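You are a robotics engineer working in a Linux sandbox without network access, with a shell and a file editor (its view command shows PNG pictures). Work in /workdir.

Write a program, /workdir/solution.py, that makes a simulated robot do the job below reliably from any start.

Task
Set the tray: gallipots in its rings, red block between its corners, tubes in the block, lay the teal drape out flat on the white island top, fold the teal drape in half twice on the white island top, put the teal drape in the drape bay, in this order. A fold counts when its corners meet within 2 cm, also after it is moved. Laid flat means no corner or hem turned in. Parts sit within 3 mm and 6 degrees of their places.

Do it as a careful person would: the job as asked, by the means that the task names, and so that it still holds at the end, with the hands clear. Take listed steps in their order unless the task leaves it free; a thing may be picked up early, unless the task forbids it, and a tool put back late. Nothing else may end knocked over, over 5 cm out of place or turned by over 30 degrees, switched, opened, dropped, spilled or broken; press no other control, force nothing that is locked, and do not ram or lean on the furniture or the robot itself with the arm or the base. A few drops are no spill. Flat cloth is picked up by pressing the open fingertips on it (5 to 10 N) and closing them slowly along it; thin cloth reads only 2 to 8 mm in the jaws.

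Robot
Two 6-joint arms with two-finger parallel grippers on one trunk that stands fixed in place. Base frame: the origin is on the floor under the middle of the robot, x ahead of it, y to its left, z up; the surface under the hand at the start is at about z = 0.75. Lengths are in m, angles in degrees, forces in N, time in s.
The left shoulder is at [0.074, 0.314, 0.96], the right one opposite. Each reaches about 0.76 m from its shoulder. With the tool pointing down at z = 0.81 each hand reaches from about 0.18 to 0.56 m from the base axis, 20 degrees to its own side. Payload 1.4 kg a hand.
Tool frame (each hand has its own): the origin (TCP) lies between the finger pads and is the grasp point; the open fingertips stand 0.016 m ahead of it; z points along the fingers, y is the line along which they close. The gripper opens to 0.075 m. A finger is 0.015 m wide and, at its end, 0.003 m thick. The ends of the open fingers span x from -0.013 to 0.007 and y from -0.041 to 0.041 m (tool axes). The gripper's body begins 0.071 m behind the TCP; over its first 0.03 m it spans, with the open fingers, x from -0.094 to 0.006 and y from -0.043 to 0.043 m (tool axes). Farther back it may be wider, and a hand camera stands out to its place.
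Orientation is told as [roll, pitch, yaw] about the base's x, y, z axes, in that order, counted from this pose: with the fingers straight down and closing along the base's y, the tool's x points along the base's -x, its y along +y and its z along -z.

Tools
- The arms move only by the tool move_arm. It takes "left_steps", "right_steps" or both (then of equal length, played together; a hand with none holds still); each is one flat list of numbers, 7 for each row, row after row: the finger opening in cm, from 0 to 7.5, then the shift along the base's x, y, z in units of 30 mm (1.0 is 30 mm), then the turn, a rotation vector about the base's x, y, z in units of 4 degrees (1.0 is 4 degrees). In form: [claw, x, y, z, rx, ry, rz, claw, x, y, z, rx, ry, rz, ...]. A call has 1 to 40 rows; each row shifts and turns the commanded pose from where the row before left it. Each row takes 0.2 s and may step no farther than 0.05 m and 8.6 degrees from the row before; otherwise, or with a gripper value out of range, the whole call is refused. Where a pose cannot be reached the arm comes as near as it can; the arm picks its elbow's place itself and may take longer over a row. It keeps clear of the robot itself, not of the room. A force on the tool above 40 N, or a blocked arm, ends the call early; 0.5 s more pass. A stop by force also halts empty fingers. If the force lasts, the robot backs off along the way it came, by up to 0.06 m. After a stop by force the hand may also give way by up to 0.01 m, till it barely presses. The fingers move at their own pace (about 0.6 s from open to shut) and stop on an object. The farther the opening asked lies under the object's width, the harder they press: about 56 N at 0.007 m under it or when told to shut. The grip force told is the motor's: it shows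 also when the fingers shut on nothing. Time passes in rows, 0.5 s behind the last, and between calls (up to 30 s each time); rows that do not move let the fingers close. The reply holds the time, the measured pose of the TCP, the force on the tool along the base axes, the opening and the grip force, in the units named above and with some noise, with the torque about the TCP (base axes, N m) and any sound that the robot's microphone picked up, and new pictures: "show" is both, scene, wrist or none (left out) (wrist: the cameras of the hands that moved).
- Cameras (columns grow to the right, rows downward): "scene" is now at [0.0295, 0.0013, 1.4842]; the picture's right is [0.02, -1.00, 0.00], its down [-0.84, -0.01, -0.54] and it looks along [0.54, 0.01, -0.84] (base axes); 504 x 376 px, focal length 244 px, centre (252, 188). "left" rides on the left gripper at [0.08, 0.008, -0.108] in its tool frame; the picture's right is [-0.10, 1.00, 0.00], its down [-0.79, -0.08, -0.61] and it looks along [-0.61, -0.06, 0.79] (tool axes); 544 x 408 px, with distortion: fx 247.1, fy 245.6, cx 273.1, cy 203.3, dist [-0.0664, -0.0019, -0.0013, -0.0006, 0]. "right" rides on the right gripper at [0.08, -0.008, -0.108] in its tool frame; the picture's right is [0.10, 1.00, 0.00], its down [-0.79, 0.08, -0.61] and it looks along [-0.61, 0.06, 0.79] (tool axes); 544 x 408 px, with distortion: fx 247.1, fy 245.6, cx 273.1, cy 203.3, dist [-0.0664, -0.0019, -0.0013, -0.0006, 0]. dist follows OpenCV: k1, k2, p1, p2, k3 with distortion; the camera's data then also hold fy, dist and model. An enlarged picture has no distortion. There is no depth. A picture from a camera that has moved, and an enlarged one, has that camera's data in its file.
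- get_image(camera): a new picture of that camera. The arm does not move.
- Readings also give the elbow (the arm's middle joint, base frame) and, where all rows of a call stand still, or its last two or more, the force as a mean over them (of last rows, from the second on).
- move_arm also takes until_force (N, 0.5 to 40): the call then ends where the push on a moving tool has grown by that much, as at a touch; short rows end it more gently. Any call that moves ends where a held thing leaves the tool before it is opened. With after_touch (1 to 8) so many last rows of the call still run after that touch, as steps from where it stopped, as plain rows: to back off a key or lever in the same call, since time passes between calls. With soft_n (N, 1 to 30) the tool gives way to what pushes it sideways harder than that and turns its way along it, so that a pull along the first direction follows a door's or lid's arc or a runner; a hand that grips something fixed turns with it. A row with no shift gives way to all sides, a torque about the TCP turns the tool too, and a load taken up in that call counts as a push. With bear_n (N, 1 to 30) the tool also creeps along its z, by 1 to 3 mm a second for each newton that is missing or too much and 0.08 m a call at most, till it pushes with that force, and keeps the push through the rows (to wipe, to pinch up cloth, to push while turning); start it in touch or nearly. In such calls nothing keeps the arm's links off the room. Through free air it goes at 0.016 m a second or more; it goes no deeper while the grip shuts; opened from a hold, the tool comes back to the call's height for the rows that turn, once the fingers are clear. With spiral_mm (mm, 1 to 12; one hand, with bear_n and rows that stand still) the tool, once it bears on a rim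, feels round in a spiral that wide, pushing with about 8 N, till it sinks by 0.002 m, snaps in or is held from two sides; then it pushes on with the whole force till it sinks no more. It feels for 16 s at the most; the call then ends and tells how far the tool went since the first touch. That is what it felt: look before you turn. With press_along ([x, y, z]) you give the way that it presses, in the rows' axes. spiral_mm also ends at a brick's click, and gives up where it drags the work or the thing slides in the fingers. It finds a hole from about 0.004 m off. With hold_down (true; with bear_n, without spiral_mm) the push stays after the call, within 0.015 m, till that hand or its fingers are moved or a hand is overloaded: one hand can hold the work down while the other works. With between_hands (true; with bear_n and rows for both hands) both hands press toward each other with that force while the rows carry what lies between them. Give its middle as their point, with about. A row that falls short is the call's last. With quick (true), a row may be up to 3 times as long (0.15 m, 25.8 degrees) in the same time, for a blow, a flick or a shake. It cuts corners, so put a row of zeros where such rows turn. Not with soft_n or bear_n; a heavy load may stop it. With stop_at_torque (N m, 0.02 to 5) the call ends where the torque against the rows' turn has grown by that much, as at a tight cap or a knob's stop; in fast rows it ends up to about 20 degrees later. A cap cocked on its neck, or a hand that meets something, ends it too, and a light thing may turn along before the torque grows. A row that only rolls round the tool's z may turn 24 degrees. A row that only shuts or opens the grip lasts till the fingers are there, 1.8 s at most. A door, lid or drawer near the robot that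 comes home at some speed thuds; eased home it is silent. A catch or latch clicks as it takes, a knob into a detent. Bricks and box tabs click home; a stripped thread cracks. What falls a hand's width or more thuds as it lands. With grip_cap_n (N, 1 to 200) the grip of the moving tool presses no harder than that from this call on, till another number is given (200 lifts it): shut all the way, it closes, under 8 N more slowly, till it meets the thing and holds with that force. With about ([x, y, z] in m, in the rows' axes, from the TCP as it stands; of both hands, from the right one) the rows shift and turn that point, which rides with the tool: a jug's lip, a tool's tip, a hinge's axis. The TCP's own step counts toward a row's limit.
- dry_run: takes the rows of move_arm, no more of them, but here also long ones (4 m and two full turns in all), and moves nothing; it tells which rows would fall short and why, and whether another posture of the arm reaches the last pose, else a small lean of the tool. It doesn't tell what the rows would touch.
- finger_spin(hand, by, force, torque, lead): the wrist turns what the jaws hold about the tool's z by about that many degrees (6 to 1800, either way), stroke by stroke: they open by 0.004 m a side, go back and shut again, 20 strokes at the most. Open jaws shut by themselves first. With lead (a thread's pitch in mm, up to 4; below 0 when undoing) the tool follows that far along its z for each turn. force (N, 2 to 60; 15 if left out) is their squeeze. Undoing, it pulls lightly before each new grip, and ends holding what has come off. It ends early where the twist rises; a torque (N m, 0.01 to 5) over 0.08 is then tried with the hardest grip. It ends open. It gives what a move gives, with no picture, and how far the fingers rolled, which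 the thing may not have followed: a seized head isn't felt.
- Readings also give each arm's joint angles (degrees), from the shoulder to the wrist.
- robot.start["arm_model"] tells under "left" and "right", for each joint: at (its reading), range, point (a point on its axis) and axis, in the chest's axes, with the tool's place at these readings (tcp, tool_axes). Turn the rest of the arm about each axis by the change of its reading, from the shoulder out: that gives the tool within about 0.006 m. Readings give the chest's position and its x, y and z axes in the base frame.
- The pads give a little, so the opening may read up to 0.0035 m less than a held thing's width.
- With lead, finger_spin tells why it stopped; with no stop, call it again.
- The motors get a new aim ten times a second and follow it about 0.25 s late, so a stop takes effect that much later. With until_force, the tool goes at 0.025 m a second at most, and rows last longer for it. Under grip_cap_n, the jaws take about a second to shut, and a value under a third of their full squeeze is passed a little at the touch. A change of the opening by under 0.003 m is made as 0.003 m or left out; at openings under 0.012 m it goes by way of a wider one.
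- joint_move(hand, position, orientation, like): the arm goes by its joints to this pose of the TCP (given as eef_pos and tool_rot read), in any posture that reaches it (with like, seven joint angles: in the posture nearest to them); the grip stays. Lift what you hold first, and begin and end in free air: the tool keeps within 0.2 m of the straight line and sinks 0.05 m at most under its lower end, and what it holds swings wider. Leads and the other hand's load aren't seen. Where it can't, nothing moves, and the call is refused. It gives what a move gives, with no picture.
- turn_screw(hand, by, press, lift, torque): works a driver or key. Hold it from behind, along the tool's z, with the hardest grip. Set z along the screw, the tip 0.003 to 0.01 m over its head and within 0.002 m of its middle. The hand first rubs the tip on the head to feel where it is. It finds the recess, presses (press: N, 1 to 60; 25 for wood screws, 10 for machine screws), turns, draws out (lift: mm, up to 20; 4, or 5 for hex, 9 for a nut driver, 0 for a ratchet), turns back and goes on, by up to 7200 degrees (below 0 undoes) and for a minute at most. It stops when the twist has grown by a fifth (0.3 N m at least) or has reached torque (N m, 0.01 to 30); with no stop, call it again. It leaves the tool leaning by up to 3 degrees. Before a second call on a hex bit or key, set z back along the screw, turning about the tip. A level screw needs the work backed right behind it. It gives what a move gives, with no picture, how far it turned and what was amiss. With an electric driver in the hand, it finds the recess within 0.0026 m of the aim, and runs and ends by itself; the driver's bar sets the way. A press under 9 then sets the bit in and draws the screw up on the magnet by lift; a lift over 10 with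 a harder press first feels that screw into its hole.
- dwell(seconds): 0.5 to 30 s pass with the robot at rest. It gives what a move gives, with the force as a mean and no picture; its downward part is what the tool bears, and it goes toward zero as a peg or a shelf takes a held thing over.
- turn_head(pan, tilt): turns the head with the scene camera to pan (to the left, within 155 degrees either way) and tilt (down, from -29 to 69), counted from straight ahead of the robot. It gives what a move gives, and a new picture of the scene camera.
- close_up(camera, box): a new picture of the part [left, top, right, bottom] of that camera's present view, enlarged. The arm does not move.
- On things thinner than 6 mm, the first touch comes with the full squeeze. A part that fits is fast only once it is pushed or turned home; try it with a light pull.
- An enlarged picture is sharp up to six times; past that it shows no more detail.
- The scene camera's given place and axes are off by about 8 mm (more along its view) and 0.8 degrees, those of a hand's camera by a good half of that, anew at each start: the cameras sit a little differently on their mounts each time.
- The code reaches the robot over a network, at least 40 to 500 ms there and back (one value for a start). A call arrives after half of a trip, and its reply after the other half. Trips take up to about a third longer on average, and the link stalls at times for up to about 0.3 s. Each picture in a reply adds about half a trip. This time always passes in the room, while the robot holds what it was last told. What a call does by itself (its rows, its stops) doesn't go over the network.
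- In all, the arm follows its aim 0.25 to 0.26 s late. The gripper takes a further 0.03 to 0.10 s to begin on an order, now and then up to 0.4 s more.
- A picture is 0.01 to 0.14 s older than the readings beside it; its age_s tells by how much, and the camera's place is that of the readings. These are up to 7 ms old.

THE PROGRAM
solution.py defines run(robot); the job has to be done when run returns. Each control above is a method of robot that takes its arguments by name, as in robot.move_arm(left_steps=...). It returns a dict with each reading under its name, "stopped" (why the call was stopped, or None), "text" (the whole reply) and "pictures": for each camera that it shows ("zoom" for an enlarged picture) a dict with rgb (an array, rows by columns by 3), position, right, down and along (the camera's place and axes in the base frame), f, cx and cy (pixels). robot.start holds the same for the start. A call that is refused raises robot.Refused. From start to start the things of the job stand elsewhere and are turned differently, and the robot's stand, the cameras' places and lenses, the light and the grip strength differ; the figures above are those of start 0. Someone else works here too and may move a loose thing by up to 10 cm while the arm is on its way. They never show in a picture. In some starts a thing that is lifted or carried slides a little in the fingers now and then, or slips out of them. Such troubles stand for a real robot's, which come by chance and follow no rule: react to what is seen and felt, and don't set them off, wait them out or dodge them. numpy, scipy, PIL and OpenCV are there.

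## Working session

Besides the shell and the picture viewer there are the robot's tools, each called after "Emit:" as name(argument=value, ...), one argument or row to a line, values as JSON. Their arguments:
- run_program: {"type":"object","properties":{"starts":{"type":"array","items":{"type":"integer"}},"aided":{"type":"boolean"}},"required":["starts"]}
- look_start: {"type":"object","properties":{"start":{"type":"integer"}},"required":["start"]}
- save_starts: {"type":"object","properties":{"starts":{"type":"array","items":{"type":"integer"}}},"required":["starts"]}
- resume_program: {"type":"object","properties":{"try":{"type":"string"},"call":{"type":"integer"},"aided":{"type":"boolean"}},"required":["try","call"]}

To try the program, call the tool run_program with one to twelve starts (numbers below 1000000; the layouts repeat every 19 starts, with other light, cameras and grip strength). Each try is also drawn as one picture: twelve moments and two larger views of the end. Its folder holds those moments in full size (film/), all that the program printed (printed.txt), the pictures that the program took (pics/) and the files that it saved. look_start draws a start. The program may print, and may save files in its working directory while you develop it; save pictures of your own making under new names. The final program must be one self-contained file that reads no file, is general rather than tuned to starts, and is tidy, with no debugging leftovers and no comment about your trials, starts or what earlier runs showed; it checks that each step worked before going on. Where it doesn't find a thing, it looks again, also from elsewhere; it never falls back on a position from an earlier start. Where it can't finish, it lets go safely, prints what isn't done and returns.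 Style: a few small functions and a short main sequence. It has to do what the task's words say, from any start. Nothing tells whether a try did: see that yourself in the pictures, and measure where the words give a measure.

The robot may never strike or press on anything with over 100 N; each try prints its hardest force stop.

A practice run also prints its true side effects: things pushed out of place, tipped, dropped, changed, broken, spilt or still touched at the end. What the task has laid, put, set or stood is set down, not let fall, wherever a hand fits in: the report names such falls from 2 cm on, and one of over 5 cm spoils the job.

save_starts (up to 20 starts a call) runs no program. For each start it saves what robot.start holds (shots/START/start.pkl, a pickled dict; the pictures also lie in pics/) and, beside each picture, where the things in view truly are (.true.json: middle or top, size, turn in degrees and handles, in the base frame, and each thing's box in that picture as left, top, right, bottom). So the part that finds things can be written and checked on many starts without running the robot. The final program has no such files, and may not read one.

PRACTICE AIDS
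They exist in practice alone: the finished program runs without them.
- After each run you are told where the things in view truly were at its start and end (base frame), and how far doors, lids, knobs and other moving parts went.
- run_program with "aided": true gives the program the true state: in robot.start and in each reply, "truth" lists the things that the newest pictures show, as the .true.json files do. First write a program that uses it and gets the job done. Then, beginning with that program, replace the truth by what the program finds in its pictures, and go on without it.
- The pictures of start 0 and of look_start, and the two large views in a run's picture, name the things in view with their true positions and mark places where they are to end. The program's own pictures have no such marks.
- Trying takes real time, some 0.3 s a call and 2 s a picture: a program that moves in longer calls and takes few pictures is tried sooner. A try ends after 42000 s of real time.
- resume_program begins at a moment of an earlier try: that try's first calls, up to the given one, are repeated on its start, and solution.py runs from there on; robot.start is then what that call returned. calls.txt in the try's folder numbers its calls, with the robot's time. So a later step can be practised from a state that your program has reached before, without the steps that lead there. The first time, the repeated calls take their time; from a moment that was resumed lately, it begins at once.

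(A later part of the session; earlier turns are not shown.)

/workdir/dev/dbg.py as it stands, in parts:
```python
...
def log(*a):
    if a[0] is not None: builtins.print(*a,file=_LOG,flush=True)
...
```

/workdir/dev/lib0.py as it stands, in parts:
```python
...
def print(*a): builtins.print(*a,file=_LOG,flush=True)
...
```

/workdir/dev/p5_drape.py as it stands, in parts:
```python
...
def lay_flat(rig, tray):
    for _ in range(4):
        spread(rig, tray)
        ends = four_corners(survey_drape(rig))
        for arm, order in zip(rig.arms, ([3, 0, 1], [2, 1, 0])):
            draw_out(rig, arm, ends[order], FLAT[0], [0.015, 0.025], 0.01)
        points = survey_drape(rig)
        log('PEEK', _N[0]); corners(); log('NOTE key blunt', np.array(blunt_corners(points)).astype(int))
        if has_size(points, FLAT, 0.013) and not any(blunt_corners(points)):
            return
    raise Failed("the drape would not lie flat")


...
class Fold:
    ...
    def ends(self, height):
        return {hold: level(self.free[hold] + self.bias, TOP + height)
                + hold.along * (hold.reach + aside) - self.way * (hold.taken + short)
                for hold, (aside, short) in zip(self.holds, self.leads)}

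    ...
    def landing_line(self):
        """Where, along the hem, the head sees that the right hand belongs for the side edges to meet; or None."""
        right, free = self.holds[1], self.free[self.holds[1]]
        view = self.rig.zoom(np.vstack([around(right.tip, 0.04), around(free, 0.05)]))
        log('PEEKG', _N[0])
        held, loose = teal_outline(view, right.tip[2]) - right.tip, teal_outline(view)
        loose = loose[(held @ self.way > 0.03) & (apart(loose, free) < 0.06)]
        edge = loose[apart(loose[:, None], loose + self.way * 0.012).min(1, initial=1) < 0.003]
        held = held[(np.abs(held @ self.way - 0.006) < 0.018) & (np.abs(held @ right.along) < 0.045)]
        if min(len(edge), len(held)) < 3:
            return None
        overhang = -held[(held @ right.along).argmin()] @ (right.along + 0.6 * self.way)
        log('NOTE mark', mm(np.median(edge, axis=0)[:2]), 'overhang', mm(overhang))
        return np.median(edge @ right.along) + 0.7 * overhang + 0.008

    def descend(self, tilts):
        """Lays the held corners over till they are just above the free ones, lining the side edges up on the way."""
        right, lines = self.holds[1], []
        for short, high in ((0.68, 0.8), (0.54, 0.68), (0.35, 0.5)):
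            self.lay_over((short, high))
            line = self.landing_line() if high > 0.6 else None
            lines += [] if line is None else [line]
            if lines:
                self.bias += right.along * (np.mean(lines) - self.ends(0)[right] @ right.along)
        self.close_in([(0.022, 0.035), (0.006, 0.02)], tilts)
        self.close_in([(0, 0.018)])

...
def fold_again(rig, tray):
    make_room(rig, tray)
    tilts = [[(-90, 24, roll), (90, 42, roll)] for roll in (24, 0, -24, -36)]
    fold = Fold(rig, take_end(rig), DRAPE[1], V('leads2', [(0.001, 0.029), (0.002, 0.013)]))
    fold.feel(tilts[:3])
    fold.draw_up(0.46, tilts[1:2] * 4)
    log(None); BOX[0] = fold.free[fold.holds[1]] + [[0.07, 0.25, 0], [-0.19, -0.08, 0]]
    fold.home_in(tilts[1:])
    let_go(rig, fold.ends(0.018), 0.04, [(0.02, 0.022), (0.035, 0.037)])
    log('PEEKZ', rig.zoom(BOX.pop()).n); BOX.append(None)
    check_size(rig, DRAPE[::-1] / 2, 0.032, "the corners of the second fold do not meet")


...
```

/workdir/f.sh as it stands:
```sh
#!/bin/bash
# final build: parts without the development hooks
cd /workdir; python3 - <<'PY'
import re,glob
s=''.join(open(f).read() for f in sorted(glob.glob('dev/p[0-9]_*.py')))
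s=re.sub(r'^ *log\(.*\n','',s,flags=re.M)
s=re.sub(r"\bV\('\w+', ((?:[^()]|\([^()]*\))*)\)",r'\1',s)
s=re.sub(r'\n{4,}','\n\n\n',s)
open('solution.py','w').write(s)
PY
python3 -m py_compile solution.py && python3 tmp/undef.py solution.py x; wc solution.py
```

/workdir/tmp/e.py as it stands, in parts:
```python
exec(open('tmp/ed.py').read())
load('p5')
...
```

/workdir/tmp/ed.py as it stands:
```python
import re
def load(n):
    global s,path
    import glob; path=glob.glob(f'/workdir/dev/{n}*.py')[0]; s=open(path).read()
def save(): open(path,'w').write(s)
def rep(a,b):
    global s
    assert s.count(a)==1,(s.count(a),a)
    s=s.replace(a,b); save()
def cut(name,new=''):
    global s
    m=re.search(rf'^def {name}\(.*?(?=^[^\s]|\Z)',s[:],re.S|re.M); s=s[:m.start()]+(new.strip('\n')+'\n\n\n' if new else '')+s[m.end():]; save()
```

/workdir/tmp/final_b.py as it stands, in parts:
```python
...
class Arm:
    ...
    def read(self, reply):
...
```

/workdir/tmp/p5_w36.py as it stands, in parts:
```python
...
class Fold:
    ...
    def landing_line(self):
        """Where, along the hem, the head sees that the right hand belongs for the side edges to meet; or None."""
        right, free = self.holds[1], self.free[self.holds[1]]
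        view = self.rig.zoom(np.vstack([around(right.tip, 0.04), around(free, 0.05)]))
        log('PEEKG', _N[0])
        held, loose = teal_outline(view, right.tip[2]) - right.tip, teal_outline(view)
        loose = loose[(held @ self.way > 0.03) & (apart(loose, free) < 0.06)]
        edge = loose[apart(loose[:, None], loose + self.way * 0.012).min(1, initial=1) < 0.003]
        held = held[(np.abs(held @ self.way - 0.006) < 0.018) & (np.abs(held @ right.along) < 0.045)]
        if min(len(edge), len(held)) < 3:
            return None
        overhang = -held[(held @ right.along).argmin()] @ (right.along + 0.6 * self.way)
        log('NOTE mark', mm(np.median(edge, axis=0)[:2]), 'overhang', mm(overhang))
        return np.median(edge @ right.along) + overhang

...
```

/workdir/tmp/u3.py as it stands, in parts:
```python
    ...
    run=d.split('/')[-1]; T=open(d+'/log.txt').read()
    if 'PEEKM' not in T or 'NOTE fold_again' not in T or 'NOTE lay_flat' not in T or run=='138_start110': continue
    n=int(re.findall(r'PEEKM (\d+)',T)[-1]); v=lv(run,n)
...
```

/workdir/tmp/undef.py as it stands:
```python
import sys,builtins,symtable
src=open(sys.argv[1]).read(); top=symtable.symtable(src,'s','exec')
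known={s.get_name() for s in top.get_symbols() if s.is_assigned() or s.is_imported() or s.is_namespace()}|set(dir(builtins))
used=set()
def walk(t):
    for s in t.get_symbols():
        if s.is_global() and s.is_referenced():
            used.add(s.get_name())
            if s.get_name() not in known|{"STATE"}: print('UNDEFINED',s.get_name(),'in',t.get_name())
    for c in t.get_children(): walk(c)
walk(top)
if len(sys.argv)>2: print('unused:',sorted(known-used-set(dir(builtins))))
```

```bash
cd /workdir && python3 - <<'EOF'
exec(open('tmp/ed.py').read())
load('p5')
rep("return np.median(edge @ right.along) + 0.7 * overhang + 0.008","return np.median(edge @ right.along) + overhang")
rep('''        """Lays the held corners over till they are just above the free ones, lining the side edges up on the way."""''',
    '''        """Lays the held corners over till they are just above the free ones; the head has a share in the aim."""''')
rep("""                self.bias += right.along * (np.mean(lines) - self.ends(0)[right] @ right.along)
""","""                aside = np.mean(lines) - (self.ends(0)[right] - self.bias) @ right.along
                self.bias += right.along * (0.4 * aside - self.bias @ right.along)
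""")
rep("[(0.001, 0.029), (0.002, 0.013)]","[(0, 0.033), (0.003, 0.013)]")
import glob,re
n=0
for f in sorted(glob.glob('runs/1[0-9][0-9]_start*/log.txt')):
    T=open(f).read()
    k=T.count('key blunt')
    n+=k>0
    if k>1: print(f[5:-8],k,[x for x in re.findall(r'key (blunt .*|draw .*|hang .*)|NOTE (size .*)',T.split('NOTE lay_flat')[0]) for x in x if x])
print(n)
EOF
```

```text
104_start75 4 ['hang [427, 422] C [20, -11, 46] D [2, 3, 44]', 'size [-3. -3.  4.  7.] 10', 'blunt [0 1 0 0]', 'hang [413, 418] C [20, -19, 35] D [22, 6, 40]', 'size [ -1. -13.   5.   7.] 11', 'blunt [0 1 0 0]', 'hang [416, 426] C [41, -55, 54] D [24, -12, 40]', 'size [-9.  3.  4.  7.] 12', 'blunt [0 1 0 0]', 'hang [415, 421] C [24, -29, 34] D [18, 2, 34]', 'size [-8. -4.  4.  6.] 13', 'blunt [0 1 0 0]']
148_start179 4 ['hang [420, 412] C [39, -3, 44] D [5, 2, 37]', 'blunt [0 1 0 0]', 'size [ -3.  -4.   2. -22.] 9', 'hang [420, 420] C [15, -1, 43] D [18, 14, 52]', 'blunt [0 0 0 0]', 'size [ -7.  -0.   2. -25.] 13', 'hang [420, 419] C [20, -6, 49] D [17, 7, 50]', 'blunt [0 0 0 0]', 'size [ -5.   0.   2. -19.] 12', 'hang [419, 420] C [19, -14, 51] D [16, 3, 48]', 'blunt [0 0 0 0]', 'size [-11.  -1.   2. -23.] 14']
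152_start179 2 ['hang [420, 422] C [20, 1, 53] D [45, 17, 65]', 'draw l 16', 'blunt [0 1 0 0]', 'size [-11.  -5.   1.   1.] 15', 'hang [415, 421] C [23, -14, 46] D [20, 0, 44]', 'blunt [0 0 0 0]', 'size [-4. -2.  3. -2.] 11']
156_start186 2 ['hang [413, 415] C [42, -8, 48] D [16, -4, 35]', 'draw l 36', 'blunt [0 0 0 1]', 'size [  5.  -8.   0. -36.] 41', 'hang [419, 419] C [15, 4, 39] D [-1, -8, 71]', 'blunt [0 0 0 0]', 'size [-1. -5.  4. -2.] 13']
160_start187 2 ['hang [424, 421] C [23, -16, 54] D [-17, -10, 42]', 'draw l 31', 'blunt [0 0 0 1]', 'size [  2.  -2.  -1. -31.] 36', 'hang [417, 420] C [24, -19, 48] D [-8, -22, 55]', 'blunt [0 0 0 0]', 'size [-2. -1.  4.  0.] 12']
161_start168 4 ['hang [423, 417] C [39, -10, 51] D [-20, -8, 40]', 'draw l 33', 'blunt [0 0 0 1]', 'size [  3.  -5.  -1. -34.] 35', 'hang [414, 421] C [17, -18, 46] D [-9, -10, 53]', 'blunt [0 0 0 1]', 'size [ -2.  -1. -12.   2.] 15', 'hang [413, 421] C [2, -25, 52] D [-2, -25, 60]', 'blunt [0 0 0 1]', 'size [ -3.  -1. -14.   0.] 15', 'hang [413, 419] C [19, -25, 48] D [-4, -27, 56]', 'blunt [0 0 0 1]', 'size [ -2.  -3. -14.   2.] 14']
248
```

```bash
cd /workdir && ./f.sh && cp solution.py tmp/final_c.py && sed -n '/def landing_line/,/^def check_size/p' solution.py
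```

```text
unused: ['run']
 1959 12034 96166 solution.py
    def landing_line(self):
        """Where, along the hem, the head sees that the right hand belongs for the side edges to meet; or None."""
        right, free = self.holds[1], self.free[self.holds[1]]
        view = self.rig.zoom(np.vstack([around(right.tip, 0.04), around(free, 0.05)]))
        held, loose = teal_outline(view, right.tip[2]) - right.tip, teal_outline(view)
        loose = loose[(held @ self.way > 0.03) & (apart(loose, free) < 0.06)]
        edge = loose[apart(loose[:, None], loose + self.way * 0.012).min(1, initial=1) < 0.003]
        held = held[(np.abs(held @ self.way - 0.006) < 0.018) & (np.abs(held @ right.along) < 0.045)]
        if min(len(edge), len(held)) < 3:
            return None
        overhang = -held[(held @ right.along).argmin()] @ (right.along + 0.6 * self.way)
        return np.median(edge @ right.along) + overhang

    def descend(self, tilts):
        """Lays the held corners over till they are just above the free ones; the head has a share in the aim."""
        right, lines = self.holds[1], []
        for short, high in ((0.68, 0.8), (0.54, 0.68), (0.35, 0.5)):
            self.lay_over((short, high))
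            line = self.landing_line() if high > 0.6 else None
            lines += [] if line is None else [line]
            if lines:
                aside = np.mean(lines) - (self.ends(0)[right] - self.bias) @ right.along
                self.bias += right.along * (0.4 * aside - self.bias @ right.along)
        self.close_in([(0.022, 0.035), (0.006, 0.02)], tilts)
        self.close_in([(0, 0.018)])

    def shortfall(self):
        """How far the right hand, close above the free corner, still has to go ahead, as its camera sees from aside."""
        right = self.holds[1]
        view = self.rig.look(right.arm)
        eye, rays = view.origin - right.tip, teal_outline(view) - view.origin
        points = eye - rays * ((eye @ right.along + 0.02) / np.maximum(rays @ right.along, 1e-6))[:, None]
        ahead = points[points[:, 2] < 0.002] @ self.way
        return ahead.max() - 0.03 if len(ahead) else np.inf

    def home_in(self, tilts):
        """Lands the held corners by sight, anew from above if the cloth slides away."""
        self.descend(tilts[1:])
        for play in (0.0055, 0.006, 0.007, 0.009):
            short = self.shortfall()
            if abs(short) < play:
                return
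            self.close_in([(0.022, 0.035), (0.05, 0.075)], tilts[1::-1])
            self.bias += self.way * np.clip(0.7 * short, -0.012, 0.012) * np.isfinite(short)
            self.descend(tilts[1:])


def check_size(rig, sides, play, fault):
```

Emit:
run_program(
  starts=[208,209,210,211,212,213,214,215,216,217,218,219],
)

```text
start 208: the program ran to its end; ended at 692 s after 481 calls; force stops 0; side effects: none; picture: runs/165_start208/film.png
truly, at the start (base frame, m): steel gallipot middle [0.264, 0.394, 0.765], turned 2.0 degrees; steel gallipot middle [0.339, 0.383, 0.765], turned -96.0 degrees; red tube block middle [0.463, 0.364, 0.764], turned -113.0 degrees; flushing tube middle [0.559, 0.379, 0.794], turned -73.0 degrees; flushing tube middle [0.601, 0.392, 0.794], turned -73.0 degrees; teal drape middle [0.411, -0.253, 0.756], its own corners [[0.267, -0.152, 0.751], [0.363, -0.491, 0.751], [0.529, -0.342, 0.751], [0.439, -0.018, 0.751]], 48% lying open; white island top top [0.475, -0.165, 0.75], turned -90.0 degrees; drape bay top [0.486, 0.18, 0.754], turned -90.0 degrees; transfer tray middle [0.428, 0.18, 0.76], turned -90.0 degrees; island labels drawer middle [0.36, 0.115, 0.617], slid to 0.0 (shut 0.0, open 0.361)
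truly, at the end (base frame, m): steel gallipot middle [0.299, 0.268, 0.769], turned -22.0 degrees; steel gallipot middle [0.3, 0.198, 0.769], turned -109.0 degrees; red tube block middle [0.299, 0.106, 0.768], turned -90.0 degrees; flushing tube middle [0.299, 0.091, 0.799], turned -131.0 degrees; flushing tube middle [0.299, 0.122, 0.799], turned -131.0 degrees; teal drape middle [0.482, 0.186, 0.761], its own corners [[0.573, 0.09, 0.756], [0.578, 0.093, 0.757], [0.563, 0.087, 0.761], [0.567, 0.087, 0.755]], 23% lying open; white island top top [0.475, -0.165, 0.75], turned -90.0 degrees; drape bay top [0.486, 0.18, 0.754], turned -90.0 degrees; island denuding drawer middle [0.36, -0.495, 0.617], slid to 0.0 (shut 0.0, open 0.361); yellow carry incubator lid middle [0.329, -0.905, 0.913], turned to -0.0 degrees (shut 0.0, open 95.0); yellow carry incubator middle [0.34, -0.905, 0.838], turned 90.0 degrees
truly, parts that move: island labels drawer slides from 0 (shut) to 361 (open) mm: 0 at the start, 0 to 0 on the way, 0 at the end; island denuding drawer slides from 0 (shut) to 361 (open) mm: 0 at the start, 0 to 0 on the way, 0 at the end; yellow carry incubator lid turns from 0 (shut) to 95 (open) degrees: -0 at the start, -0 to -0 on the way, -0 at the end; island tissue drawer slides from 0 (shut) to 361 (open) mm: 0 at the start, 0 to 0 on the way, 0 at the end; island blocks drawer slides from 0 (shut) to 361 (open) mm: 0 at the start, 0 to 0 on the way, 0 at the end; island fourth cable flap turns from 0 (shut) to 95 (open) degrees: -0 at the start, -0 to -0 on the way, -0 at the end; island third cable flap turns from 0 (shut) to 95 (open) degrees: -0 at the start, -0 to -0 on the way, -0 at the end

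start 209: the program ran to its end; ended at 716 s after 413 calls; force stops 0; side effects: none; picture: runs/165_start209/film.png
truly, at the start (base frame, m): steel gallipot middle [0.287, 0.375, 0.765], turned -32.0 degrees; steel gallipot middle [0.36, 0.375, 0.765], turned -90.0 degrees; red tube block middle [0.425, 0.362, 0.764], turned -100.0 degrees; flushing tube middle [0.519, 0.37, 0.794], turned -107.0 degrees; flushing tube middle [0.561, 0.357, 0.794], turned -107.0 degrees; teal drape middle [0.434, -0.245, 0.756], its own corners [[0.354, -0.088, 0.751], [0.28, -0.433, 0.751], [0.496, -0.38, 0.751], [0.569, -0.05, 0.751]], 48% lying open; white island top top [0.475, -0.165, 0.75], turned -90.0 degrees; drape bay top [0.486, 0.18, 0.754], turned -90.0 degrees; transfer tray middle [0.428, 0.18, 0.76], turned -90.0 degrees; island labels drawer middle [0.36, 0.115, 0.617], slid to 0.0 (shut 0.0, open 0.361); white tube stand middle [0.54, 0.363, 0.763], turned -107.0 degrees
truly, at the end (base frame, m): steel gallipot middle [0.3, 0.199, 0.769], turned -49.0 degrees; steel gallipot middle [0.3, 0.268, 0.769], turned -104.0 degrees; red tube block middle [0.299, 0.105, 0.768], turned -90.0 degrees; flushing tube middle [0.299, 0.089, 0.799], turned -166.0 degrees; flushing tube middle [0.299, 0.121, 0.799], turned -164.0 degrees; teal drape middle [0.481, 0.19, 0.76], its own corners [[0.558, 0.084, 0.757], [0.566, 0.092, 0.758], [0.556, 0.09, 0.761], [0.562, 0.085, 0.755]], 25% lying open; white island top top [0.475, -0.165, 0.75], turned -90.0 degrees; drape bay top [0.486, 0.18, 0.754], turned -90.0 degrees; island denuding drawer middle [0.36, -0.495, 0.617], slid to 0.0 (shut 0.0, open 0.361); yellow carry incubator lid middle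 [0.329, -0.905, 0.913], turned to -0.0 degrees (shut 0.0, open 95.0); yellow carry incubator middle [0.34, -0.905, 0.838], turned 90.0 degrees; white tube stand middle [0.537, 0.363, 0.763], turned -107.0 degrees; yellow carry incubator power switch middle [0.472, -0.843, 0.807], turned to -11.0 degrees (shut -11.0, open 11.0)
truly, parts that move: island labels drawer slides from 0 (shut) to 361 (open) mm: 0 at the start, 0 to 0 on the way, 0 at the end; island denuding drawer slides from 0 (shut) to 361 (open) mm: 0 at the start, 0 to 0 on the way, 0 at the end; yellow carry incubator lid turns from 0 (shut) to 95 (open) degrees: -0 at the start, -0 to -0 on the way, -0 at the end; island tissue drawer slides from 0 (shut) to 361 (open) mm: 0 at the start, 0 to 0 on the way, 0 at the end; island fourth cable flap turns from 0 (shut) to 95 (open) degrees: -0 at the start, -0 to -0 on the way, -0 at the end; island blocks drawer slides from 0 (shut) to 361 (open) mm: 0 at the start, 0 to 0 on the way, 0 at the end; yellow carry incubator power switch turns from -11 (shut) to 11 (open) degrees: -11 at the start, -11 to -11 on the way, -11 at the end; island third cable flap turns from 0 (shut) to 95 (open) degrees: -0 at the start, -0 to -0 on the way, -0 at the end

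start 210: the program ran to its end; ended at 248 s after 197 calls; force stops 0; side effects: none; picture: runs/165_start210/film.png
truly, at the start (base frame, m): steel gallipot middle [0.282, 0.377, 0.765], turned 84.0 degrees; steel gallipot middle [0.344, 0.351, 0.765], turned -84.0 degrees; red tube block middle [0.429, 0.376, 0.764], turned -93.0 degrees; flushing tube middle [0.496, 0.386, 0.794], turned -88.0 degrees; flushing tube middle [0.54, 0.387, 0.794], turned -88.0 degrees; teal drape middle [0.413, -0.225, 0.756], its own corners [[0.325, -0.072, 0.751], [0.269, -0.42, 0.751], [0.482, -0.356, 0.751], [0.538, -0.023, 0.752]], 47% lying open; white island top top [0.475, -0.165, 0.75], turned -90.0 degrees; drape bay top [0.486, 0.18, 0.754], turned -90.0 degrees; transfer tray middle [0.428, 0.18, 0.76], turned -90.0 degrees; island labels drawer middle [0.36, 0.115, 0.617], slid to 0.0 (shut 0.0, open 0.361); white tube stand middle [0.518, 0.387, 0.763], turned -88.0 degrees
truly, at the end (base frame, m): steel gallipot middle [0.3, 0.268, 0.769], turned 66.0 degrees; steel gallipot middle [0.299, 0.198, 0.769], turned -115.0 degrees; red tube block middle [0.3, 0.104, 0.768], turned -90.0 degrees; flushing tube middle [0.299, 0.022, 0.77], turned 178.0 degrees; flushing tube middle [0.3, 0.088, 0.799], turned -149.0 degrees; teal drape middle [0.413, -0.225, 0.756], its own corners [[0.325, -0.072, 0.751], [0.269, -0.42, 0.751], [0.482, -0.356, 0.751], [0.538, -0.023, 0.752]], 47% lying open; white island top top [0.475, -0.165, 0.75], turned -90.0 degrees; drape bay top [0.486, 0.18, 0.754], turned -90.0 degrees; island denuding drawer middle [0.36, -0.495, 0.617], slid to 0.0 (shut 0.0, open 0.361); yellow carry incubator lid middle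 [0.329, -0.905, 0.913], turned to -0.0 degrees (shut 0.0, open 95.0); white tube stand middle [0.515, 0.386, 0.763], turned -89.0 degrees; yellow carry incubator middle [0.34, -0.905, 0.838], turned 90.0 degrees
truly, parts that move: island labels drawer slides from 0 (shut) to 361 (open) mm: 0 at the start, 0 to 0 on the way, 0 at the end; island denuding drawer slides from 0 (shut) to 361 (open) mm: 0 at the start, 0 to 0 on the way, 0 at the end; yellow carry incubator lid turns from 0 (shut) to 95 (open) degrees: -0 at the start, -0 to -0 on the way, -0 at the end; island tissue drawer slides from 0 (shut) to 361 (open) mm: 0 at the start, 0 to 0 on the way, 0 at the end
Stopped because no tube was found standing free. Not done: set the tray, lay the drape out flat, fold the drape in half, turn it for the second fold, fold it in half again, put the drape in its bay.

start 211: the program ran to its end; ended at 748 s after 444 calls; force stops 0; side effects: none; picture: runs/165_start211/film.png
truly, at the start (base frame, m): steel gallipot middle [0.286, 0.352, 0.765], turned -104.0 degrees; steel gallipot middle [0.37, 0.327, 0.765], turned -84.0 degrees; red tube block middle [0.484, 0.326, 0.764], turned -111.0 degrees; flushing tube middle [0.573, 0.314, 0.794], turned -62.0 degrees; flushing tube middle [0.612, 0.335, 0.794], turned -62.0 degrees; teal drape middle [0.353, -0.274, 0.756], its own corners [[0.236, -0.142, 0.751], [0.249, -0.494, 0.751], [0.446, -0.39, 0.751], [0.435, -0.053, 0.751]], 48% lying open; white island top top [0.475, -0.215, 0.75], turned -90.0 degrees; drape bay top [0.486, 0.13, 0.754], turned -90.0 degrees; transfer tray middle [0.428, 0.13, 0.76], turned -90.0 degrees; island labels drawer middle [0.36, 0.065,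 0.617], slid to 0.0 (shut 0.0, open 0.361); white tube stand middle [0.593, 0.324, 0.763], turned -62.0 degrees
truly, at the end (base frame, m): steel gallipot middle [0.299, 0.218, 0.769], turned -112.0 degrees; steel gallipot middle [0.3, 0.148, 0.769], turned -89.0 degrees; red tube block middle [0.299, 0.056, 0.768], turned -90.0 degrees; flushing tube middle [0.299, 0.04, 0.799], turned -112.0 degrees; flushing tube middle [0.299, 0.072, 0.799], turned -115.0 degrees; teal drape middle [0.48, 0.131, 0.761], its own corners [[0.556, 0.027, 0.757], [0.561, 0.025, 0.758], [0.55, 0.023, 0.76], [0.556, 0.029, 0.755]], 25% lying open; white island top top [0.475, -0.215, 0.75], turned -90.0 degrees; drape bay top [0.486, 0.13, 0.754], turned -90.0 degrees; island denuding drawer middle [0.36, -0.545, 0.617], slid to 0.0 (shut 0.0, open 0.361)
truly, parts that move: island labels drawer slides from 0 (shut) to 361 (open) mm: 0 at the start, 0 to 0 on the way, 0 at the end; island denuding drawer slides from 0 (shut) to 361 (open) mm: 0 at the start, 0 to 0 on the way, 0 at the end; yellow carry incubator lid turns from 0 (shut) to 95 (open) degrees: -0 at the start, -0 to -0 on the way, -0 at the end; island tissue drawer slides from 0 (shut) to 361 (open) mm: 0 at the start, 0 to 0 on the way, 0 at the end; island blocks drawer slides from 0 (shut) to 361 (open) mm: 0 at the start, 0 to 0 on the way, 0 at the end; island fourth cable flap turns from 0 (shut) to 95 (open) degrees: -0 at the start, -0 to -0 on the way, -0 at the end; island third cable flap turns from 0 (shut) to 95 (open) degrees: -0 at the start, -0 to -0 on the way, -0 at the end

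start 212: the program ran to its end; ended at 707 s after 450 calls; force stops 0; side effects: none; picture: runs/165_start212/film.png
truly, at the start (base frame, m): steel gallipot middle [0.314, 0.423, 0.765], turned 122.0 degrees; steel gallipot middle [0.399, 0.449, 0.765], turned -63.0 degrees; red tube block middle [0.531, 0.421, 0.764], turned -99.0 degrees; flushing tube middle [0.629, 0.447, 0.794], turned -86.0 degrees; flushing tube middle [0.673, 0.45, 0.794], turned -86.0 degrees; teal drape middle [0.429, -0.178, 0.756], its own corners [[0.363, -0.015, 0.751], [0.259, -0.352, 0.751], [0.479, -0.318, 0.751], [0.58, 0.004, 0.751]], 47% lying open; white island top top [0.525, -0.115, 0.75], turned -90.0 degrees; drape bay top [0.536, 0.23, 0.754], turned -90.0 degrees; transfer tray middle [0.478, 0.23, 0.76], turned -90.0 degrees; island labels drawer middle [0.41, 0.165, 0.617], slid to 0.0 (shut 0.0, open 0.361)
truly, at the end (base frame, m): steel gallipot middle [0.351, 0.247, 0.769], turned 94.0 degrees; steel gallipot middle [0.35, 0.317, 0.769], turned -88.0 degrees; red tube block middle [0.35, 0.155, 0.768], turned -92.0 degrees; flushing tube middle [0.349, 0.138, 0.799], turned -149.0 degrees; flushing tube middle [0.35, 0.17, 0.799], turned -147.0 degrees; teal drape middle [0.525, 0.247, 0.763], its own corners [[0.608, 0.147, 0.757], [0.604, 0.15, 0.758], [0.593, 0.143, 0.76], [0.607, 0.136, 0.755]], 24% lying open; white island top top [0.525, -0.115, 0.75], turned -90.0 degrees; drape bay top [0.536, 0.23, 0.754], turned -90.0 degrees; yellow carry incubator lid middle [0.379, -0.855, 0.913], turned to -0.0 degrees (shut 0.0, open 95.0); yellow carry incubator middle [0.39, -0.855, 0.838], turned 90.0 degrees; island denuding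 drawer middle [0.41, -0.445, 0.617], slid to 0.0 (shut 0.0, open 0.361); yellow carry incubator latch middle [0.497, -0.855, 0.933], turned to 0.0 degrees (shut 0.0, open 90.0); yellow carry incubator power switch middle [0.522, -0.793, 0.807], turned to -11.0 degrees (shut -11.0, open 11.0)
truly, parts that move: island labels drawer slides from 0 (shut) to 361 (open) mm: 0 at the start, 0 to 0 on the way, 0 at the end; yellow carry incubator lid turns from 0 (shut) to 95 (open) degrees: -0 at the start, -0 to -0 on the way, -0 at the end; island denuding drawer slides from 0 (shut) to 361 (open) mm: 0 at the start, 0 to 0 on the way, 0 at the end; island tissue drawer slides from 0 (shut) to 361 (open) mm: 0 at the start, 0 to 0 on the way, 0 at the end; yellow carry incubator latch turns from 0 (shut) to 90 (open) degrees: 0 at the start, 0 to 0 on the way, 0 at the end; island blocks drawer slides from 0 (shut) to 361 (open) mm: 0 at the start, 0 to 0 on the way, 0 at the end; yellow carry incubator power switch turns from -11 (shut) to 11 (open) degrees: -11 at the start, -11 to -11 on the way, -11 at the end; island fourth cable flap turns from 0 (shut) to 95 (open) degrees: -0 at the start, -0 to -0 on the way, -0 at the end

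start 213: the program ran to its end; ended at 666 s after 471 calls; force stops 0; side effects: none; picture: runs/165_start213/film.png
truly, at the start (base frame, m): steel gallipot middle [0.306, 0.308, 0.765], turned -158.0 degrees; steel gallipot middle [0.438, 0.328, 0.765], turned -105.0 degrees; red tube block middle [0.497, 0.331, 0.764], turned -91.0 degrees; flushing tube middle [0.553, 0.345, 0.794], turned -90.0 degrees; flushing tube middle [0.597, 0.345, 0.794], turned -90.0 degrees; teal drape middle [0.443, -0.259, 0.756], its own corners [[0.305, -0.148, 0.751], [0.378, -0.493, 0.751], [0.554, -0.357, 0.751], [0.486, -0.026, 0.751]], 47% lying open; white island top top [0.525, -0.215, 0.75], turned -90.0 degrees; drape bay top [0.536, 0.13, 0.754], turned -90.0 degrees; transfer tray middle [0.478, 0.13, 0.76], turned -90.0 degrees; island labels drawer middle [0.41, 0.065, 0.617], slid to 0.0 (shut 0.0, open 0.361); white tube stand middle [0.575, 0.345, 0.763], turned -90.0 degrees
truly, at the end (base frame, m): steel gallipot middle [0.349, 0.148, 0.769], turned -161.0 degrees; steel gallipot middle [0.35, 0.219, 0.769], turned -109.0 degrees; red tube block middle [0.349, 0.055, 0.768], turned -90.0 degrees; flushing tube middle [0.35, 0.039, 0.799], turned -148.0 degrees; flushing tube middle [0.35, 0.071, 0.799], turned -149.0 degrees; teal drape middle [0.525, 0.141, 0.76], its own corners [[0.604, 0.036, 0.757], [0.608, 0.039, 0.757], [0.598, 0.034, 0.76], [0.598, 0.029, 0.755]], 25% lying open; white island top top [0.525, -0.215, 0.75], turned -90.0 degrees; drape bay top [0.536, 0.13, 0.754], turned -90.0 degrees; island denuding drawer middle [0.41, -0.545, 0.617], slid to 0.0 (shut 0.0, open 0.361)
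truly, parts that move: island labels drawer slides from 0 (shut) to 361 (open) mm: 0 at the start, 0 to 0 on the way, 0 at the end; island denuding drawer slides from 0 (shut) to 361 (open) mm: 0 at the start, 0 to 0 on the way, 0 at the end; island tissue drawer slides from 0 (shut) to 361 (open) mm: 0 at the start, 0 to 0 on the way, 0 at the end; island blocks drawer slides from 0 (shut) to 361 (open) mm: 0 at the start, 0 to 0 on the way, 0 at the end; island fourth cable flap turns from 0 (shut) to 95 (open) degrees: -0 at the start, -0 to -0 on the way, -0 at the end; island third cable flap turns from 0 (shut) to 95 (open) degrees: -0 at the start, -0 to -0 on the way, -0 at the end

start 214: the program ran to its end; ended at 667 s after 435 calls; force stops 0; side effects: none; picture: runs/165_start214/film.png
truly, at the start (base frame, m): steel gallipot middle [0.297, 0.436, 0.765], turned -108.0 degrees; steel gallipot middle [0.391, 0.409, 0.765], turned -100.0 degrees; red tube block middle [0.505, 0.425, 0.764], turned -90.0 degrees; flushing tube middle [0.578, 0.427, 0.794], turned -68.0 degrees; flushing tube middle [0.619, 0.443, 0.794], turned -68.0 degrees; teal drape middle [0.461, -0.187, 0.756], its own corners [[0.399, -0.021, 0.751], [0.286, -0.355, 0.751], [0.508, -0.327, 0.751], [0.617, -0.009, 0.751]], 48% lying open; white island top top [0.525, -0.115, 0.75], turned -90.0 degrees; drape bay top [0.536, 0.23, 0.754], turned -90.0 degrees; transfer tray middle [0.478, 0.23, 0.76], turned -90.0 degrees; island labels drawer middle [0.41, 0.165, 0.617], slid to 0.0 (shut 0.0, open 0.361); white tube stand middle [0.599, 0.435, 0.763], turned -68.0 degrees
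truly, at the end (base frame, m): steel gallipot middle [0.349, 0.318, 0.769], turned -137.0 degrees; steel gallipot middle [0.35, 0.249, 0.769], turned -117.0 degrees; red tube block middle [0.349, 0.155, 0.768], turned -90.0 degrees; flushing tube middle [0.349, 0.139, 0.799], turned -131.0 degrees; flushing tube middle [0.348, 0.171, 0.799], turned -130.0 degrees; teal drape middle [0.522, 0.232, 0.76], its own corners [[0.593, 0.122, 0.757], [0.6, 0.128, 0.757], [0.587, 0.118, 0.76], [0.586, 0.118, 0.755]], 25% lying open; white island top top [0.525, -0.115, 0.75], turned -90.0 degrees; drape bay top [0.536, 0.23, 0.754], turned -90.0 degrees; yellow carry incubator lid middle [0.379, -0.855, 0.913], turned to -0.0 degrees (shut 0.0, open 95.0); island denuding drawer middle [0.41, -0.445, 0.617], slid to 0.0 (shut 0.0, open 0.361); yellow carry incubator middle [0.39, -0.855, 0.838], turned 90.0 degrees
truly, parts that move: island labels drawer slides from 0 (shut) to 361 (open) mm: 0 at the start, 0 to 0 on the way, 0 at the end; island denuding drawer slides from 0 (shut) to 361 (open) mm: 0 at the start, 0 to 0 on the way, 0 at the end; yellow carry incubator lid turns from 0 (shut) to 95 (open) degrees: -0 at the start, -0 to -0 on the way, -0 at the end; island tissue drawer slides from 0 (shut) to 361 (open) mm: 0 at the start, 0 to 0 on the way, 0 at the end; island fourth cable flap turns from 0 (shut) to 95 (open) degrees: -0 at the start, -0 to -0 on the way, -0 at the end; island blocks drawer slides from 0 (shut) to 361 (open) mm: 0 at the start, 0 to 0 on the way, 0 at the end; island third cable flap turns from 0 (shut) to 95 (open) degrees: -0 at the start, -0 to -0 on the way, -0 at the end

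start 215: the program ran to its end; ended at 832 s after 481 calls; force stops 0; side effects: none; picture: runs/165_start215/film.png
truly, at the start (base frame, m): steel gallipot middle [0.335, 0.45, 0.765], turned -66.0 degrees; steel gallipot middle [0.407, 0.444, 0.765], turned -100.0 degrees; red tube block middle [0.478, 0.443, 0.764], turned -91.0 degrees; flushing tube middle [0.542, 0.437, 0.794], turned -93.0 degrees; flushing tube middle [0.586, 0.435, 0.794], turned -93.0 degrees; teal drape middle [0.432, -0.176, 0.756], its own corners [[0.348, -0.021, 0.751], [0.283, -0.368, 0.751], [0.497, -0.309, 0.751], [0.562, 0.022, 0.751]], 48% lying open; white island top top [0.525, -0.115, 0.75], turned -90.0 degrees; drape bay top [0.536, 0.23, 0.754], turned -90.0 degrees; transfer tray middle [0.478, 0.23, 0.76], turned -90.0 degrees; island labels drawer middle [0.41, 0.165, 0.617], slid to 0.0 (shut 0.0, open 0.361)
truly, at the end (base frame, m): steel gallipot middle [0.351, 0.247, 0.769], turned -95.0 degrees; steel gallipot middle [0.349, 0.318, 0.769], turned -123.0 degrees; red tube block middle [0.349, 0.155, 0.768], turned -90.0 degrees; flushing tube middle [0.349, 0.139, 0.799], turned -146.0 degrees; flushing tube middle [0.349, 0.171, 0.799], turned -157.0 degrees; teal drape middle [0.534, 0.234, 0.76], its own corners [[0.618, 0.133, 0.757], [0.611, 0.127, 0.757], [0.606, 0.129, 0.76], [0.609, 0.129, 0.755]], 25% lying open; white island top top [0.525, -0.115, 0.75], turned -90.0 degrees; drape bay top [0.536, 0.23, 0.754], turned -90.0 degrees; yellow carry incubator lid middle [0.379, -0.855, 0.913], turned to -0.0 degrees (shut 0.0, open 95.0); island denuding drawer middle [0.41, -0.445, 0.617], slid to 0.0 (shut 0.0, open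 0.361); yellow carry incubator middle [0.39, -0.855, 0.838], turned 90.0 degrees; white tube stand middle [0.561, 0.436, 0.763], turned -93.0 degrees
truly, parts that move: island labels drawer slides from 0 (shut) to 361 (open) mm: 0 at the start, 0 to 0 on the way, 0 at the end; yellow carry incubator lid turns from 0 (shut) to 95 (open) degrees: -0 at the start, -0 to -0 on the way, -0 at the end; island denuding drawer slides from 0 (shut) to 361 (open) mm: 0 at the start, 0 to 0 on the way, 0 at the end; island tissue drawer slides from 0 (shut) to 361 (open) mm: 0 at the start, 0 to 0 on the way, 0 at the end; island blocks drawer slides from 0 (shut) to 361 (open) mm: 0 at the start, 0 to 0 on the way, 0 at the end; island fourth cable flap turns from 0 (shut) to 95 (open) degrees: -0 at the start, -0 to -0 on the way, -0 at the end; island third cable flap turns from 0 (shut) to 95 (open) degrees: -0 at the start, -0 to -0 on the way, -0 at the end

start 216: the program ran to its end; ended at 730 s after 415 calls; force stops 0; side effects: none; picture: runs/165_start216/film.png
truly, at the start (base frame, m): steel gallipot middle [0.292, 0.447, 0.765], turned -98.0 degrees; steel gallipot middle [0.354, 0.402, 0.765], turned -90.0 degrees; red tube block middle [0.469, 0.431, 0.764], turned -92.0 degrees; flushing tube middle [0.595, 0.449, 0.794], turned -102.0 degrees; flushing tube middle [0.638, 0.44, 0.794], turned -102.0 degrees; teal drape middle [0.428, -0.198, 0.756], its own corners [[0.322, -0.057, 0.751], [0.308, -0.41, 0.751], [0.512, -0.32, 0.751], [0.527, 0.017, 0.751]], 47% lying open; white island top top [0.525, -0.115, 0.75], turned -90.0 degrees; drape bay top [0.536, 0.23, 0.754], turned -90.0 degrees; transfer tray middle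 [0.478, 0.23, 0.76], turned -90.0 degrees; island labels drawer middle [0.41, 0.165, 0.617], slid to 0.0 (shut 0.0, open 0.361); white tube stand middle [0.617, 0.445, 0.763], turned -102.0 degrees
truly, at the end (base frame, m): steel gallipot middle [0.349, 0.318, 0.77], turned -131.0 degrees; steel gallipot middle [0.349, 0.248, 0.77], turned -109.0 degrees; red tube block middle [0.35, 0.155, 0.768], turned -90.0 degrees; flushing tube middle [0.35, 0.139, 0.799], turned -166.0 degrees; flushing tube middle [0.349, 0.171, 0.799], turned -166.0 degrees; teal drape middle [0.526, 0.236, 0.76], its own corners [[0.611, 0.136, 0.757], [0.606, 0.126, 0.755], [0.591, 0.123, 0.761], [0.604, 0.136, 0.755]], 26% lying open; white island top top [0.525, -0.115, 0.75], turned -90.0 degrees; drape bay top [0.536, 0.23, 0.754], turned -90.0 degrees; yellow carry incubator lid middle [0.379, -0.855, 0.913], turned to -0.0 degrees (shut 0.0, open 95.0); island denuding drawer middle [0.41, -0.445, 0.617], slid to 0.0 (shut 0.0, open 0.361); yellow carry incubator middle [0.39, -0.855, 0.838], turned 90.0 degrees
truly, parts that move: island labels drawer slides from 0 (shut) to 361 (open) mm: 0 at the start, 0 to 0 on the way, 0 at the end; island denuding drawer slides from 0 (shut) to 361 (open) mm: 0 at the start, 0 to 0 on the way, 0 at the end; yellow carry incubator lid turns from 0 (shut) to 95 (open) degrees: -0 at the start, -0 to -0 on the way, -0 at the end; island tissue drawer slides from 0 (shut) to 361 (open) mm: 0 at the start, 0 to 0 on the way, 0 at the end; island blocks drawer slides from 0 (shut) to 361 (open) mm: 0 at the start, 0 to 0 on the way, 0 at the end; island fourth cable flap turns from 0 (shut) to 95 (open) degrees: -0 at the start, -0 to -0 on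 the way, -0 at the end; island third cable flap turns from 0 (shut) to 95 (open) degrees: -0 at the start, -0 to -0 on the way, -0 at the end; yellow carry incubator latch turns from 0 (shut) to 90 (open) degrees: 0 at the start, 0 to 0 on the way, 0 at the end

start 217: the program ran to its end; ended at 859 s after 414 calls; force stops 0; side effects: none; picture: runs/165_start217/film.png
truly, at the start (base frame, m): steel gallipot middle [0.248, 0.361, 0.765], turned -91.0 degrees; steel gallipot middle [0.371, 0.371, 0.765], turned -70.0 degrees; red tube block middle [0.494, 0.393, 0.764], turned -120.0 degrees; flushing tube middle [0.58, 0.377, 0.794], turned -67.0 degrees; flushing tube middle [0.621, 0.395, 0.794], turned -67.0 degrees; teal drape middle [0.418, -0.247, 0.756], its own corners [[0.322, -0.099, 0.751], [0.283, -0.45, 0.751], [0.492, -0.375, 0.751], [0.533, -0.041, 0.751]], 48% lying open; white island top top [0.475, -0.165, 0.75], turned -90.0 degrees; drape bay top [0.486, 0.18, 0.754], turned -90.0 degrees; transfer tray middle [0.428, 0.18, 0.76], turned -90.0 degrees; island labels drawer middle [0.36, 0.115, 0.617], slid to 0.0 (shut 0.0, open 0.361); white tube stand middle [0.6, 0.386, 0.763], turned -67.0 degrees
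truly, at the end (base frame, m): steel gallipot middle [0.3, 0.198, 0.77], turned -108.0 degrees; steel gallipot middle [0.301, 0.268, 0.769], turned -82.0 degrees; red tube block middle [0.3, 0.106, 0.768], turned -89.0 degrees; flushing tube middle [0.3, 0.09, 0.799], turned -128.0 degrees; flushing tube middle [0.299, 0.122, 0.799], turned -125.0 degrees; teal drape middle [0.476, 0.184, 0.759], its own corners [[0.556, 0.079, 0.757], [0.552, 0.071, 0.757], [0.548, 0.087, 0.762], [0.555, 0.084, 0.755]], 25% lying open; white island top top [0.475, -0.165, 0.75], turned -90.0 degrees; drape bay top [0.486, 0.18, 0.754], turned -90.0 degrees; island denuding drawer middle [0.36, -0.495, 0.617], slid to 0.0 (shut 0.0, open 0.361); yellow carry incubator lid middle [0.329, -0.905, 0.913], turned to -0.0 degrees (shut 0.0, open 95.0); yellow carry incubator middle [0.34, -0.905, 0.838], turned 90.0 degrees
truly, parts that move: island labels drawer slides from 0 (shut) to 361 (open) mm: 0 at the start, 0 to 0 on the way, 0 at the end; island denuding drawer slides from 0 (shut) to 361 (open) mm: 0 at the start, 0 to 0 on the way, 0 at the end; yellow carry incubator lid turns from 0 (shut) to 95 (open) degrees: -0 at the start, -0 to -0 on the way, -0 at the end; island tissue drawer slides from 0 (shut) to 361 (open) mm: 0 at the start, 0 to 0 on the way, 0 at the end; island blocks drawer slides from 0 (shut) to 361 (open) mm: 0 at the start, 0 to 0 on the way, 0 at the end; island fourth cable flap turns from 0 (shut) to 95 (open) degrees: -0 at the start, -0 to -0 on the way, -0 at the end; island third cable flap turns from 0 (shut) to 95 (open) degrees: -0 at the start, -0 to -0 on the way, -0 at the end

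start 218: the program ran to its end; ended at 788 s after 456 calls; force stops 0; side effects: none; picture: runs/165_start218/film.png
truly, at the start (base frame, m): steel gallipot middle [0.295, 0.306, 0.765], turned -78.0 degrees; steel gallipot middle [0.361, 0.283, 0.765], turned -91.0 degrees; red tube block middle [0.435, 0.279, 0.764], turned -99.0 degrees; flushing tube middle [0.529, 0.255, 0.794], turned -75.0 degrees; flushing tube middle [0.571, 0.266, 0.794], turned -75.0 degrees; teal drape middle [0.462, -0.344, 0.756], its own corners [[0.314, -0.248, 0.751], [0.423, -0.584, 0.751], [0.583, -0.43, 0.751], [0.482, -0.108, 0.751]], 48% lying open; white island top top [0.475, -0.265, 0.75], turned -90.0 degrees; drape bay top [0.486, 0.08, 0.754], turned -90.0 degrees; transfer tray middle [0.428, 0.08, 0.76], turned -90.0 degrees; island labels drawer middle [0.36, 0.015, 0.617], slid to 0.0 (shut 0.0, open 0.361); white tube stand middle [0.55, 0.261, 0.763], turned -75.0 degrees
truly, at the end (base frame, m): steel gallipot middle [0.3, 0.168, 0.77], turned -78.0 degrees; steel gallipot middle [0.3, 0.098, 0.769], turned -88.0 degrees; red tube block middle [0.301, 0.006, 0.768], turned -90.0 degrees; flushing tube middle [0.301, -0.009, 0.799], turned -122.0 degrees; flushing tube middle [0.301, 0.022, 0.799], turned -126.0 degrees; teal drape middle [0.473, 0.092, 0.761], its own corners [[0.552, -0.008, 0.757], [0.546, -0.024, 0.755], [0.54, -0.02, 0.759], [0.551, -0.005, 0.755]], 25% lying open; white island top top [0.475, -0.265, 0.75], turned -90.0 degrees; drape bay top [0.486, 0.08, 0.754], turned -90.0 degrees; island denuding drawer middle [0.36, -0.595, 0.617], slid to 0.0 (shut 0.0, open 0.361)
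truly, parts that move: island labels drawer slides from 0 (shut) to 361 (open) mm: 0 at the start, 0 to 0 on the way, 0 at the end; island denuding drawer slides from 0 (shut) to 361 (open) mm: 0 at the start, 0 to 0 on the way, 0 at the end; island tissue drawer slides from 0 (shut) to 361 (open) mm: 0 at the start, 0 to 0 on the way, 0 at the end; island third cable flap turns from 0 (shut) to 95 (open) degrees: -0 at the start, -0 to -0 on the way, -0 at the end; island blocks drawer slides from 0 (shut) to 361 (open) mm: 0 at the start, 0 to 0 on the way, 0 at the end; island fourth cable flap turns from 0 (shut) to 95 (open) degrees: -0 at the start, -0 to -0 on the way, -0 at the end

start 219: the program ran to its end; ended at 710 s after 403 calls; force stops 0; side effects: none; picture: runs/165_start219/film.png
truly, at the start (base frame, m): steel gallipot middle [0.323, 0.312, 0.765], turned 144.0 degrees; steel gallipot middle [0.421, 0.3, 0.765], turned -82.0 degrees; red tube block middle [0.497, 0.337, 0.764], turned -100.0 degrees; flushing tube middle [0.571, 0.342, 0.794], turned -99.0 degrees; flushing tube middle [0.615, 0.335, 0.794], turned -99.0 degrees; teal drape middle [0.485, -0.261, 0.756], its own corners [[0.338, -0.164, 0.751], [0.444, -0.501, 0.751], [0.605, -0.347, 0.751], [0.507, -0.026, 0.751]], 47% lying open; white island top top [0.525, -0.215, 0.75], turned -90.0 degrees; drape bay top [0.536, 0.13, 0.754], turned -90.0 degrees; transfer tray middle [0.478, 0.13, 0.76], turned -90.0 degrees; island labels drawer middle [0.41, 0.065, 0.617], slid to 0.0 (shut 0.0, open 0.361); white tube stand middle [0.593, 0.339, 0.763], turned -99.0 degrees
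truly, at the end (base frame, m): steel gallipot middle [0.35, 0.148, 0.77], turned 140.0 degrees; steel gallipot middle [0.349, 0.218, 0.769], turned -106.0 degrees; red tube block middle [0.35, 0.056, 0.768], turned -90.0 degrees; flushing tube middle [0.35, 0.041, 0.799], turned -154.0 degrees; flushing tube middle [0.35, 0.072, 0.799], turned -152.0 degrees; teal drape middle [0.531, 0.131, 0.76], its own corners [[0.615, 0.029, 0.757], [0.617, 0.024, 0.758], [0.608, 0.028, 0.761], [0.613, 0.033, 0.755]], 25% lying open; white island top top [0.525, -0.215, 0.75], turned -90.0 degrees; drape bay top [0.536, 0.13, 0.754], turned -90.0 degrees; island denuding drawer middle [0.41, -0.545, 0.617], slid to 0.0 (shut 0.0, open 0.361)
truly, parts that move: island labels drawer slides from 0 (shut) to 361 (open) mm: 0 at the start, 0 to 0 on the way, 0 at the end; island denuding drawer slides from 0 (shut) to 361 (open) mm: 0 at the start, 0 to 0 on the way, 0 at the end; island tissue drawer slides from 0 (shut) to 361 (open) mm: 0 at the start, 0 to 0 on the way, 0 at the end; island blocks drawer slides from 0 (shut) to 361 (open) mm: 0 at the start, 0 to 0 on the way, 0 at the end; island third cable flap turns from 0 (shut) to 95 (open) degrees: -0 at the start, -0 to -0 on the way, -0 at the end; island fourth cable flap turns from 0 (shut) to 95 (open) degrees: -0 at the start, -0 to -0 on the way, -0 at the end
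```

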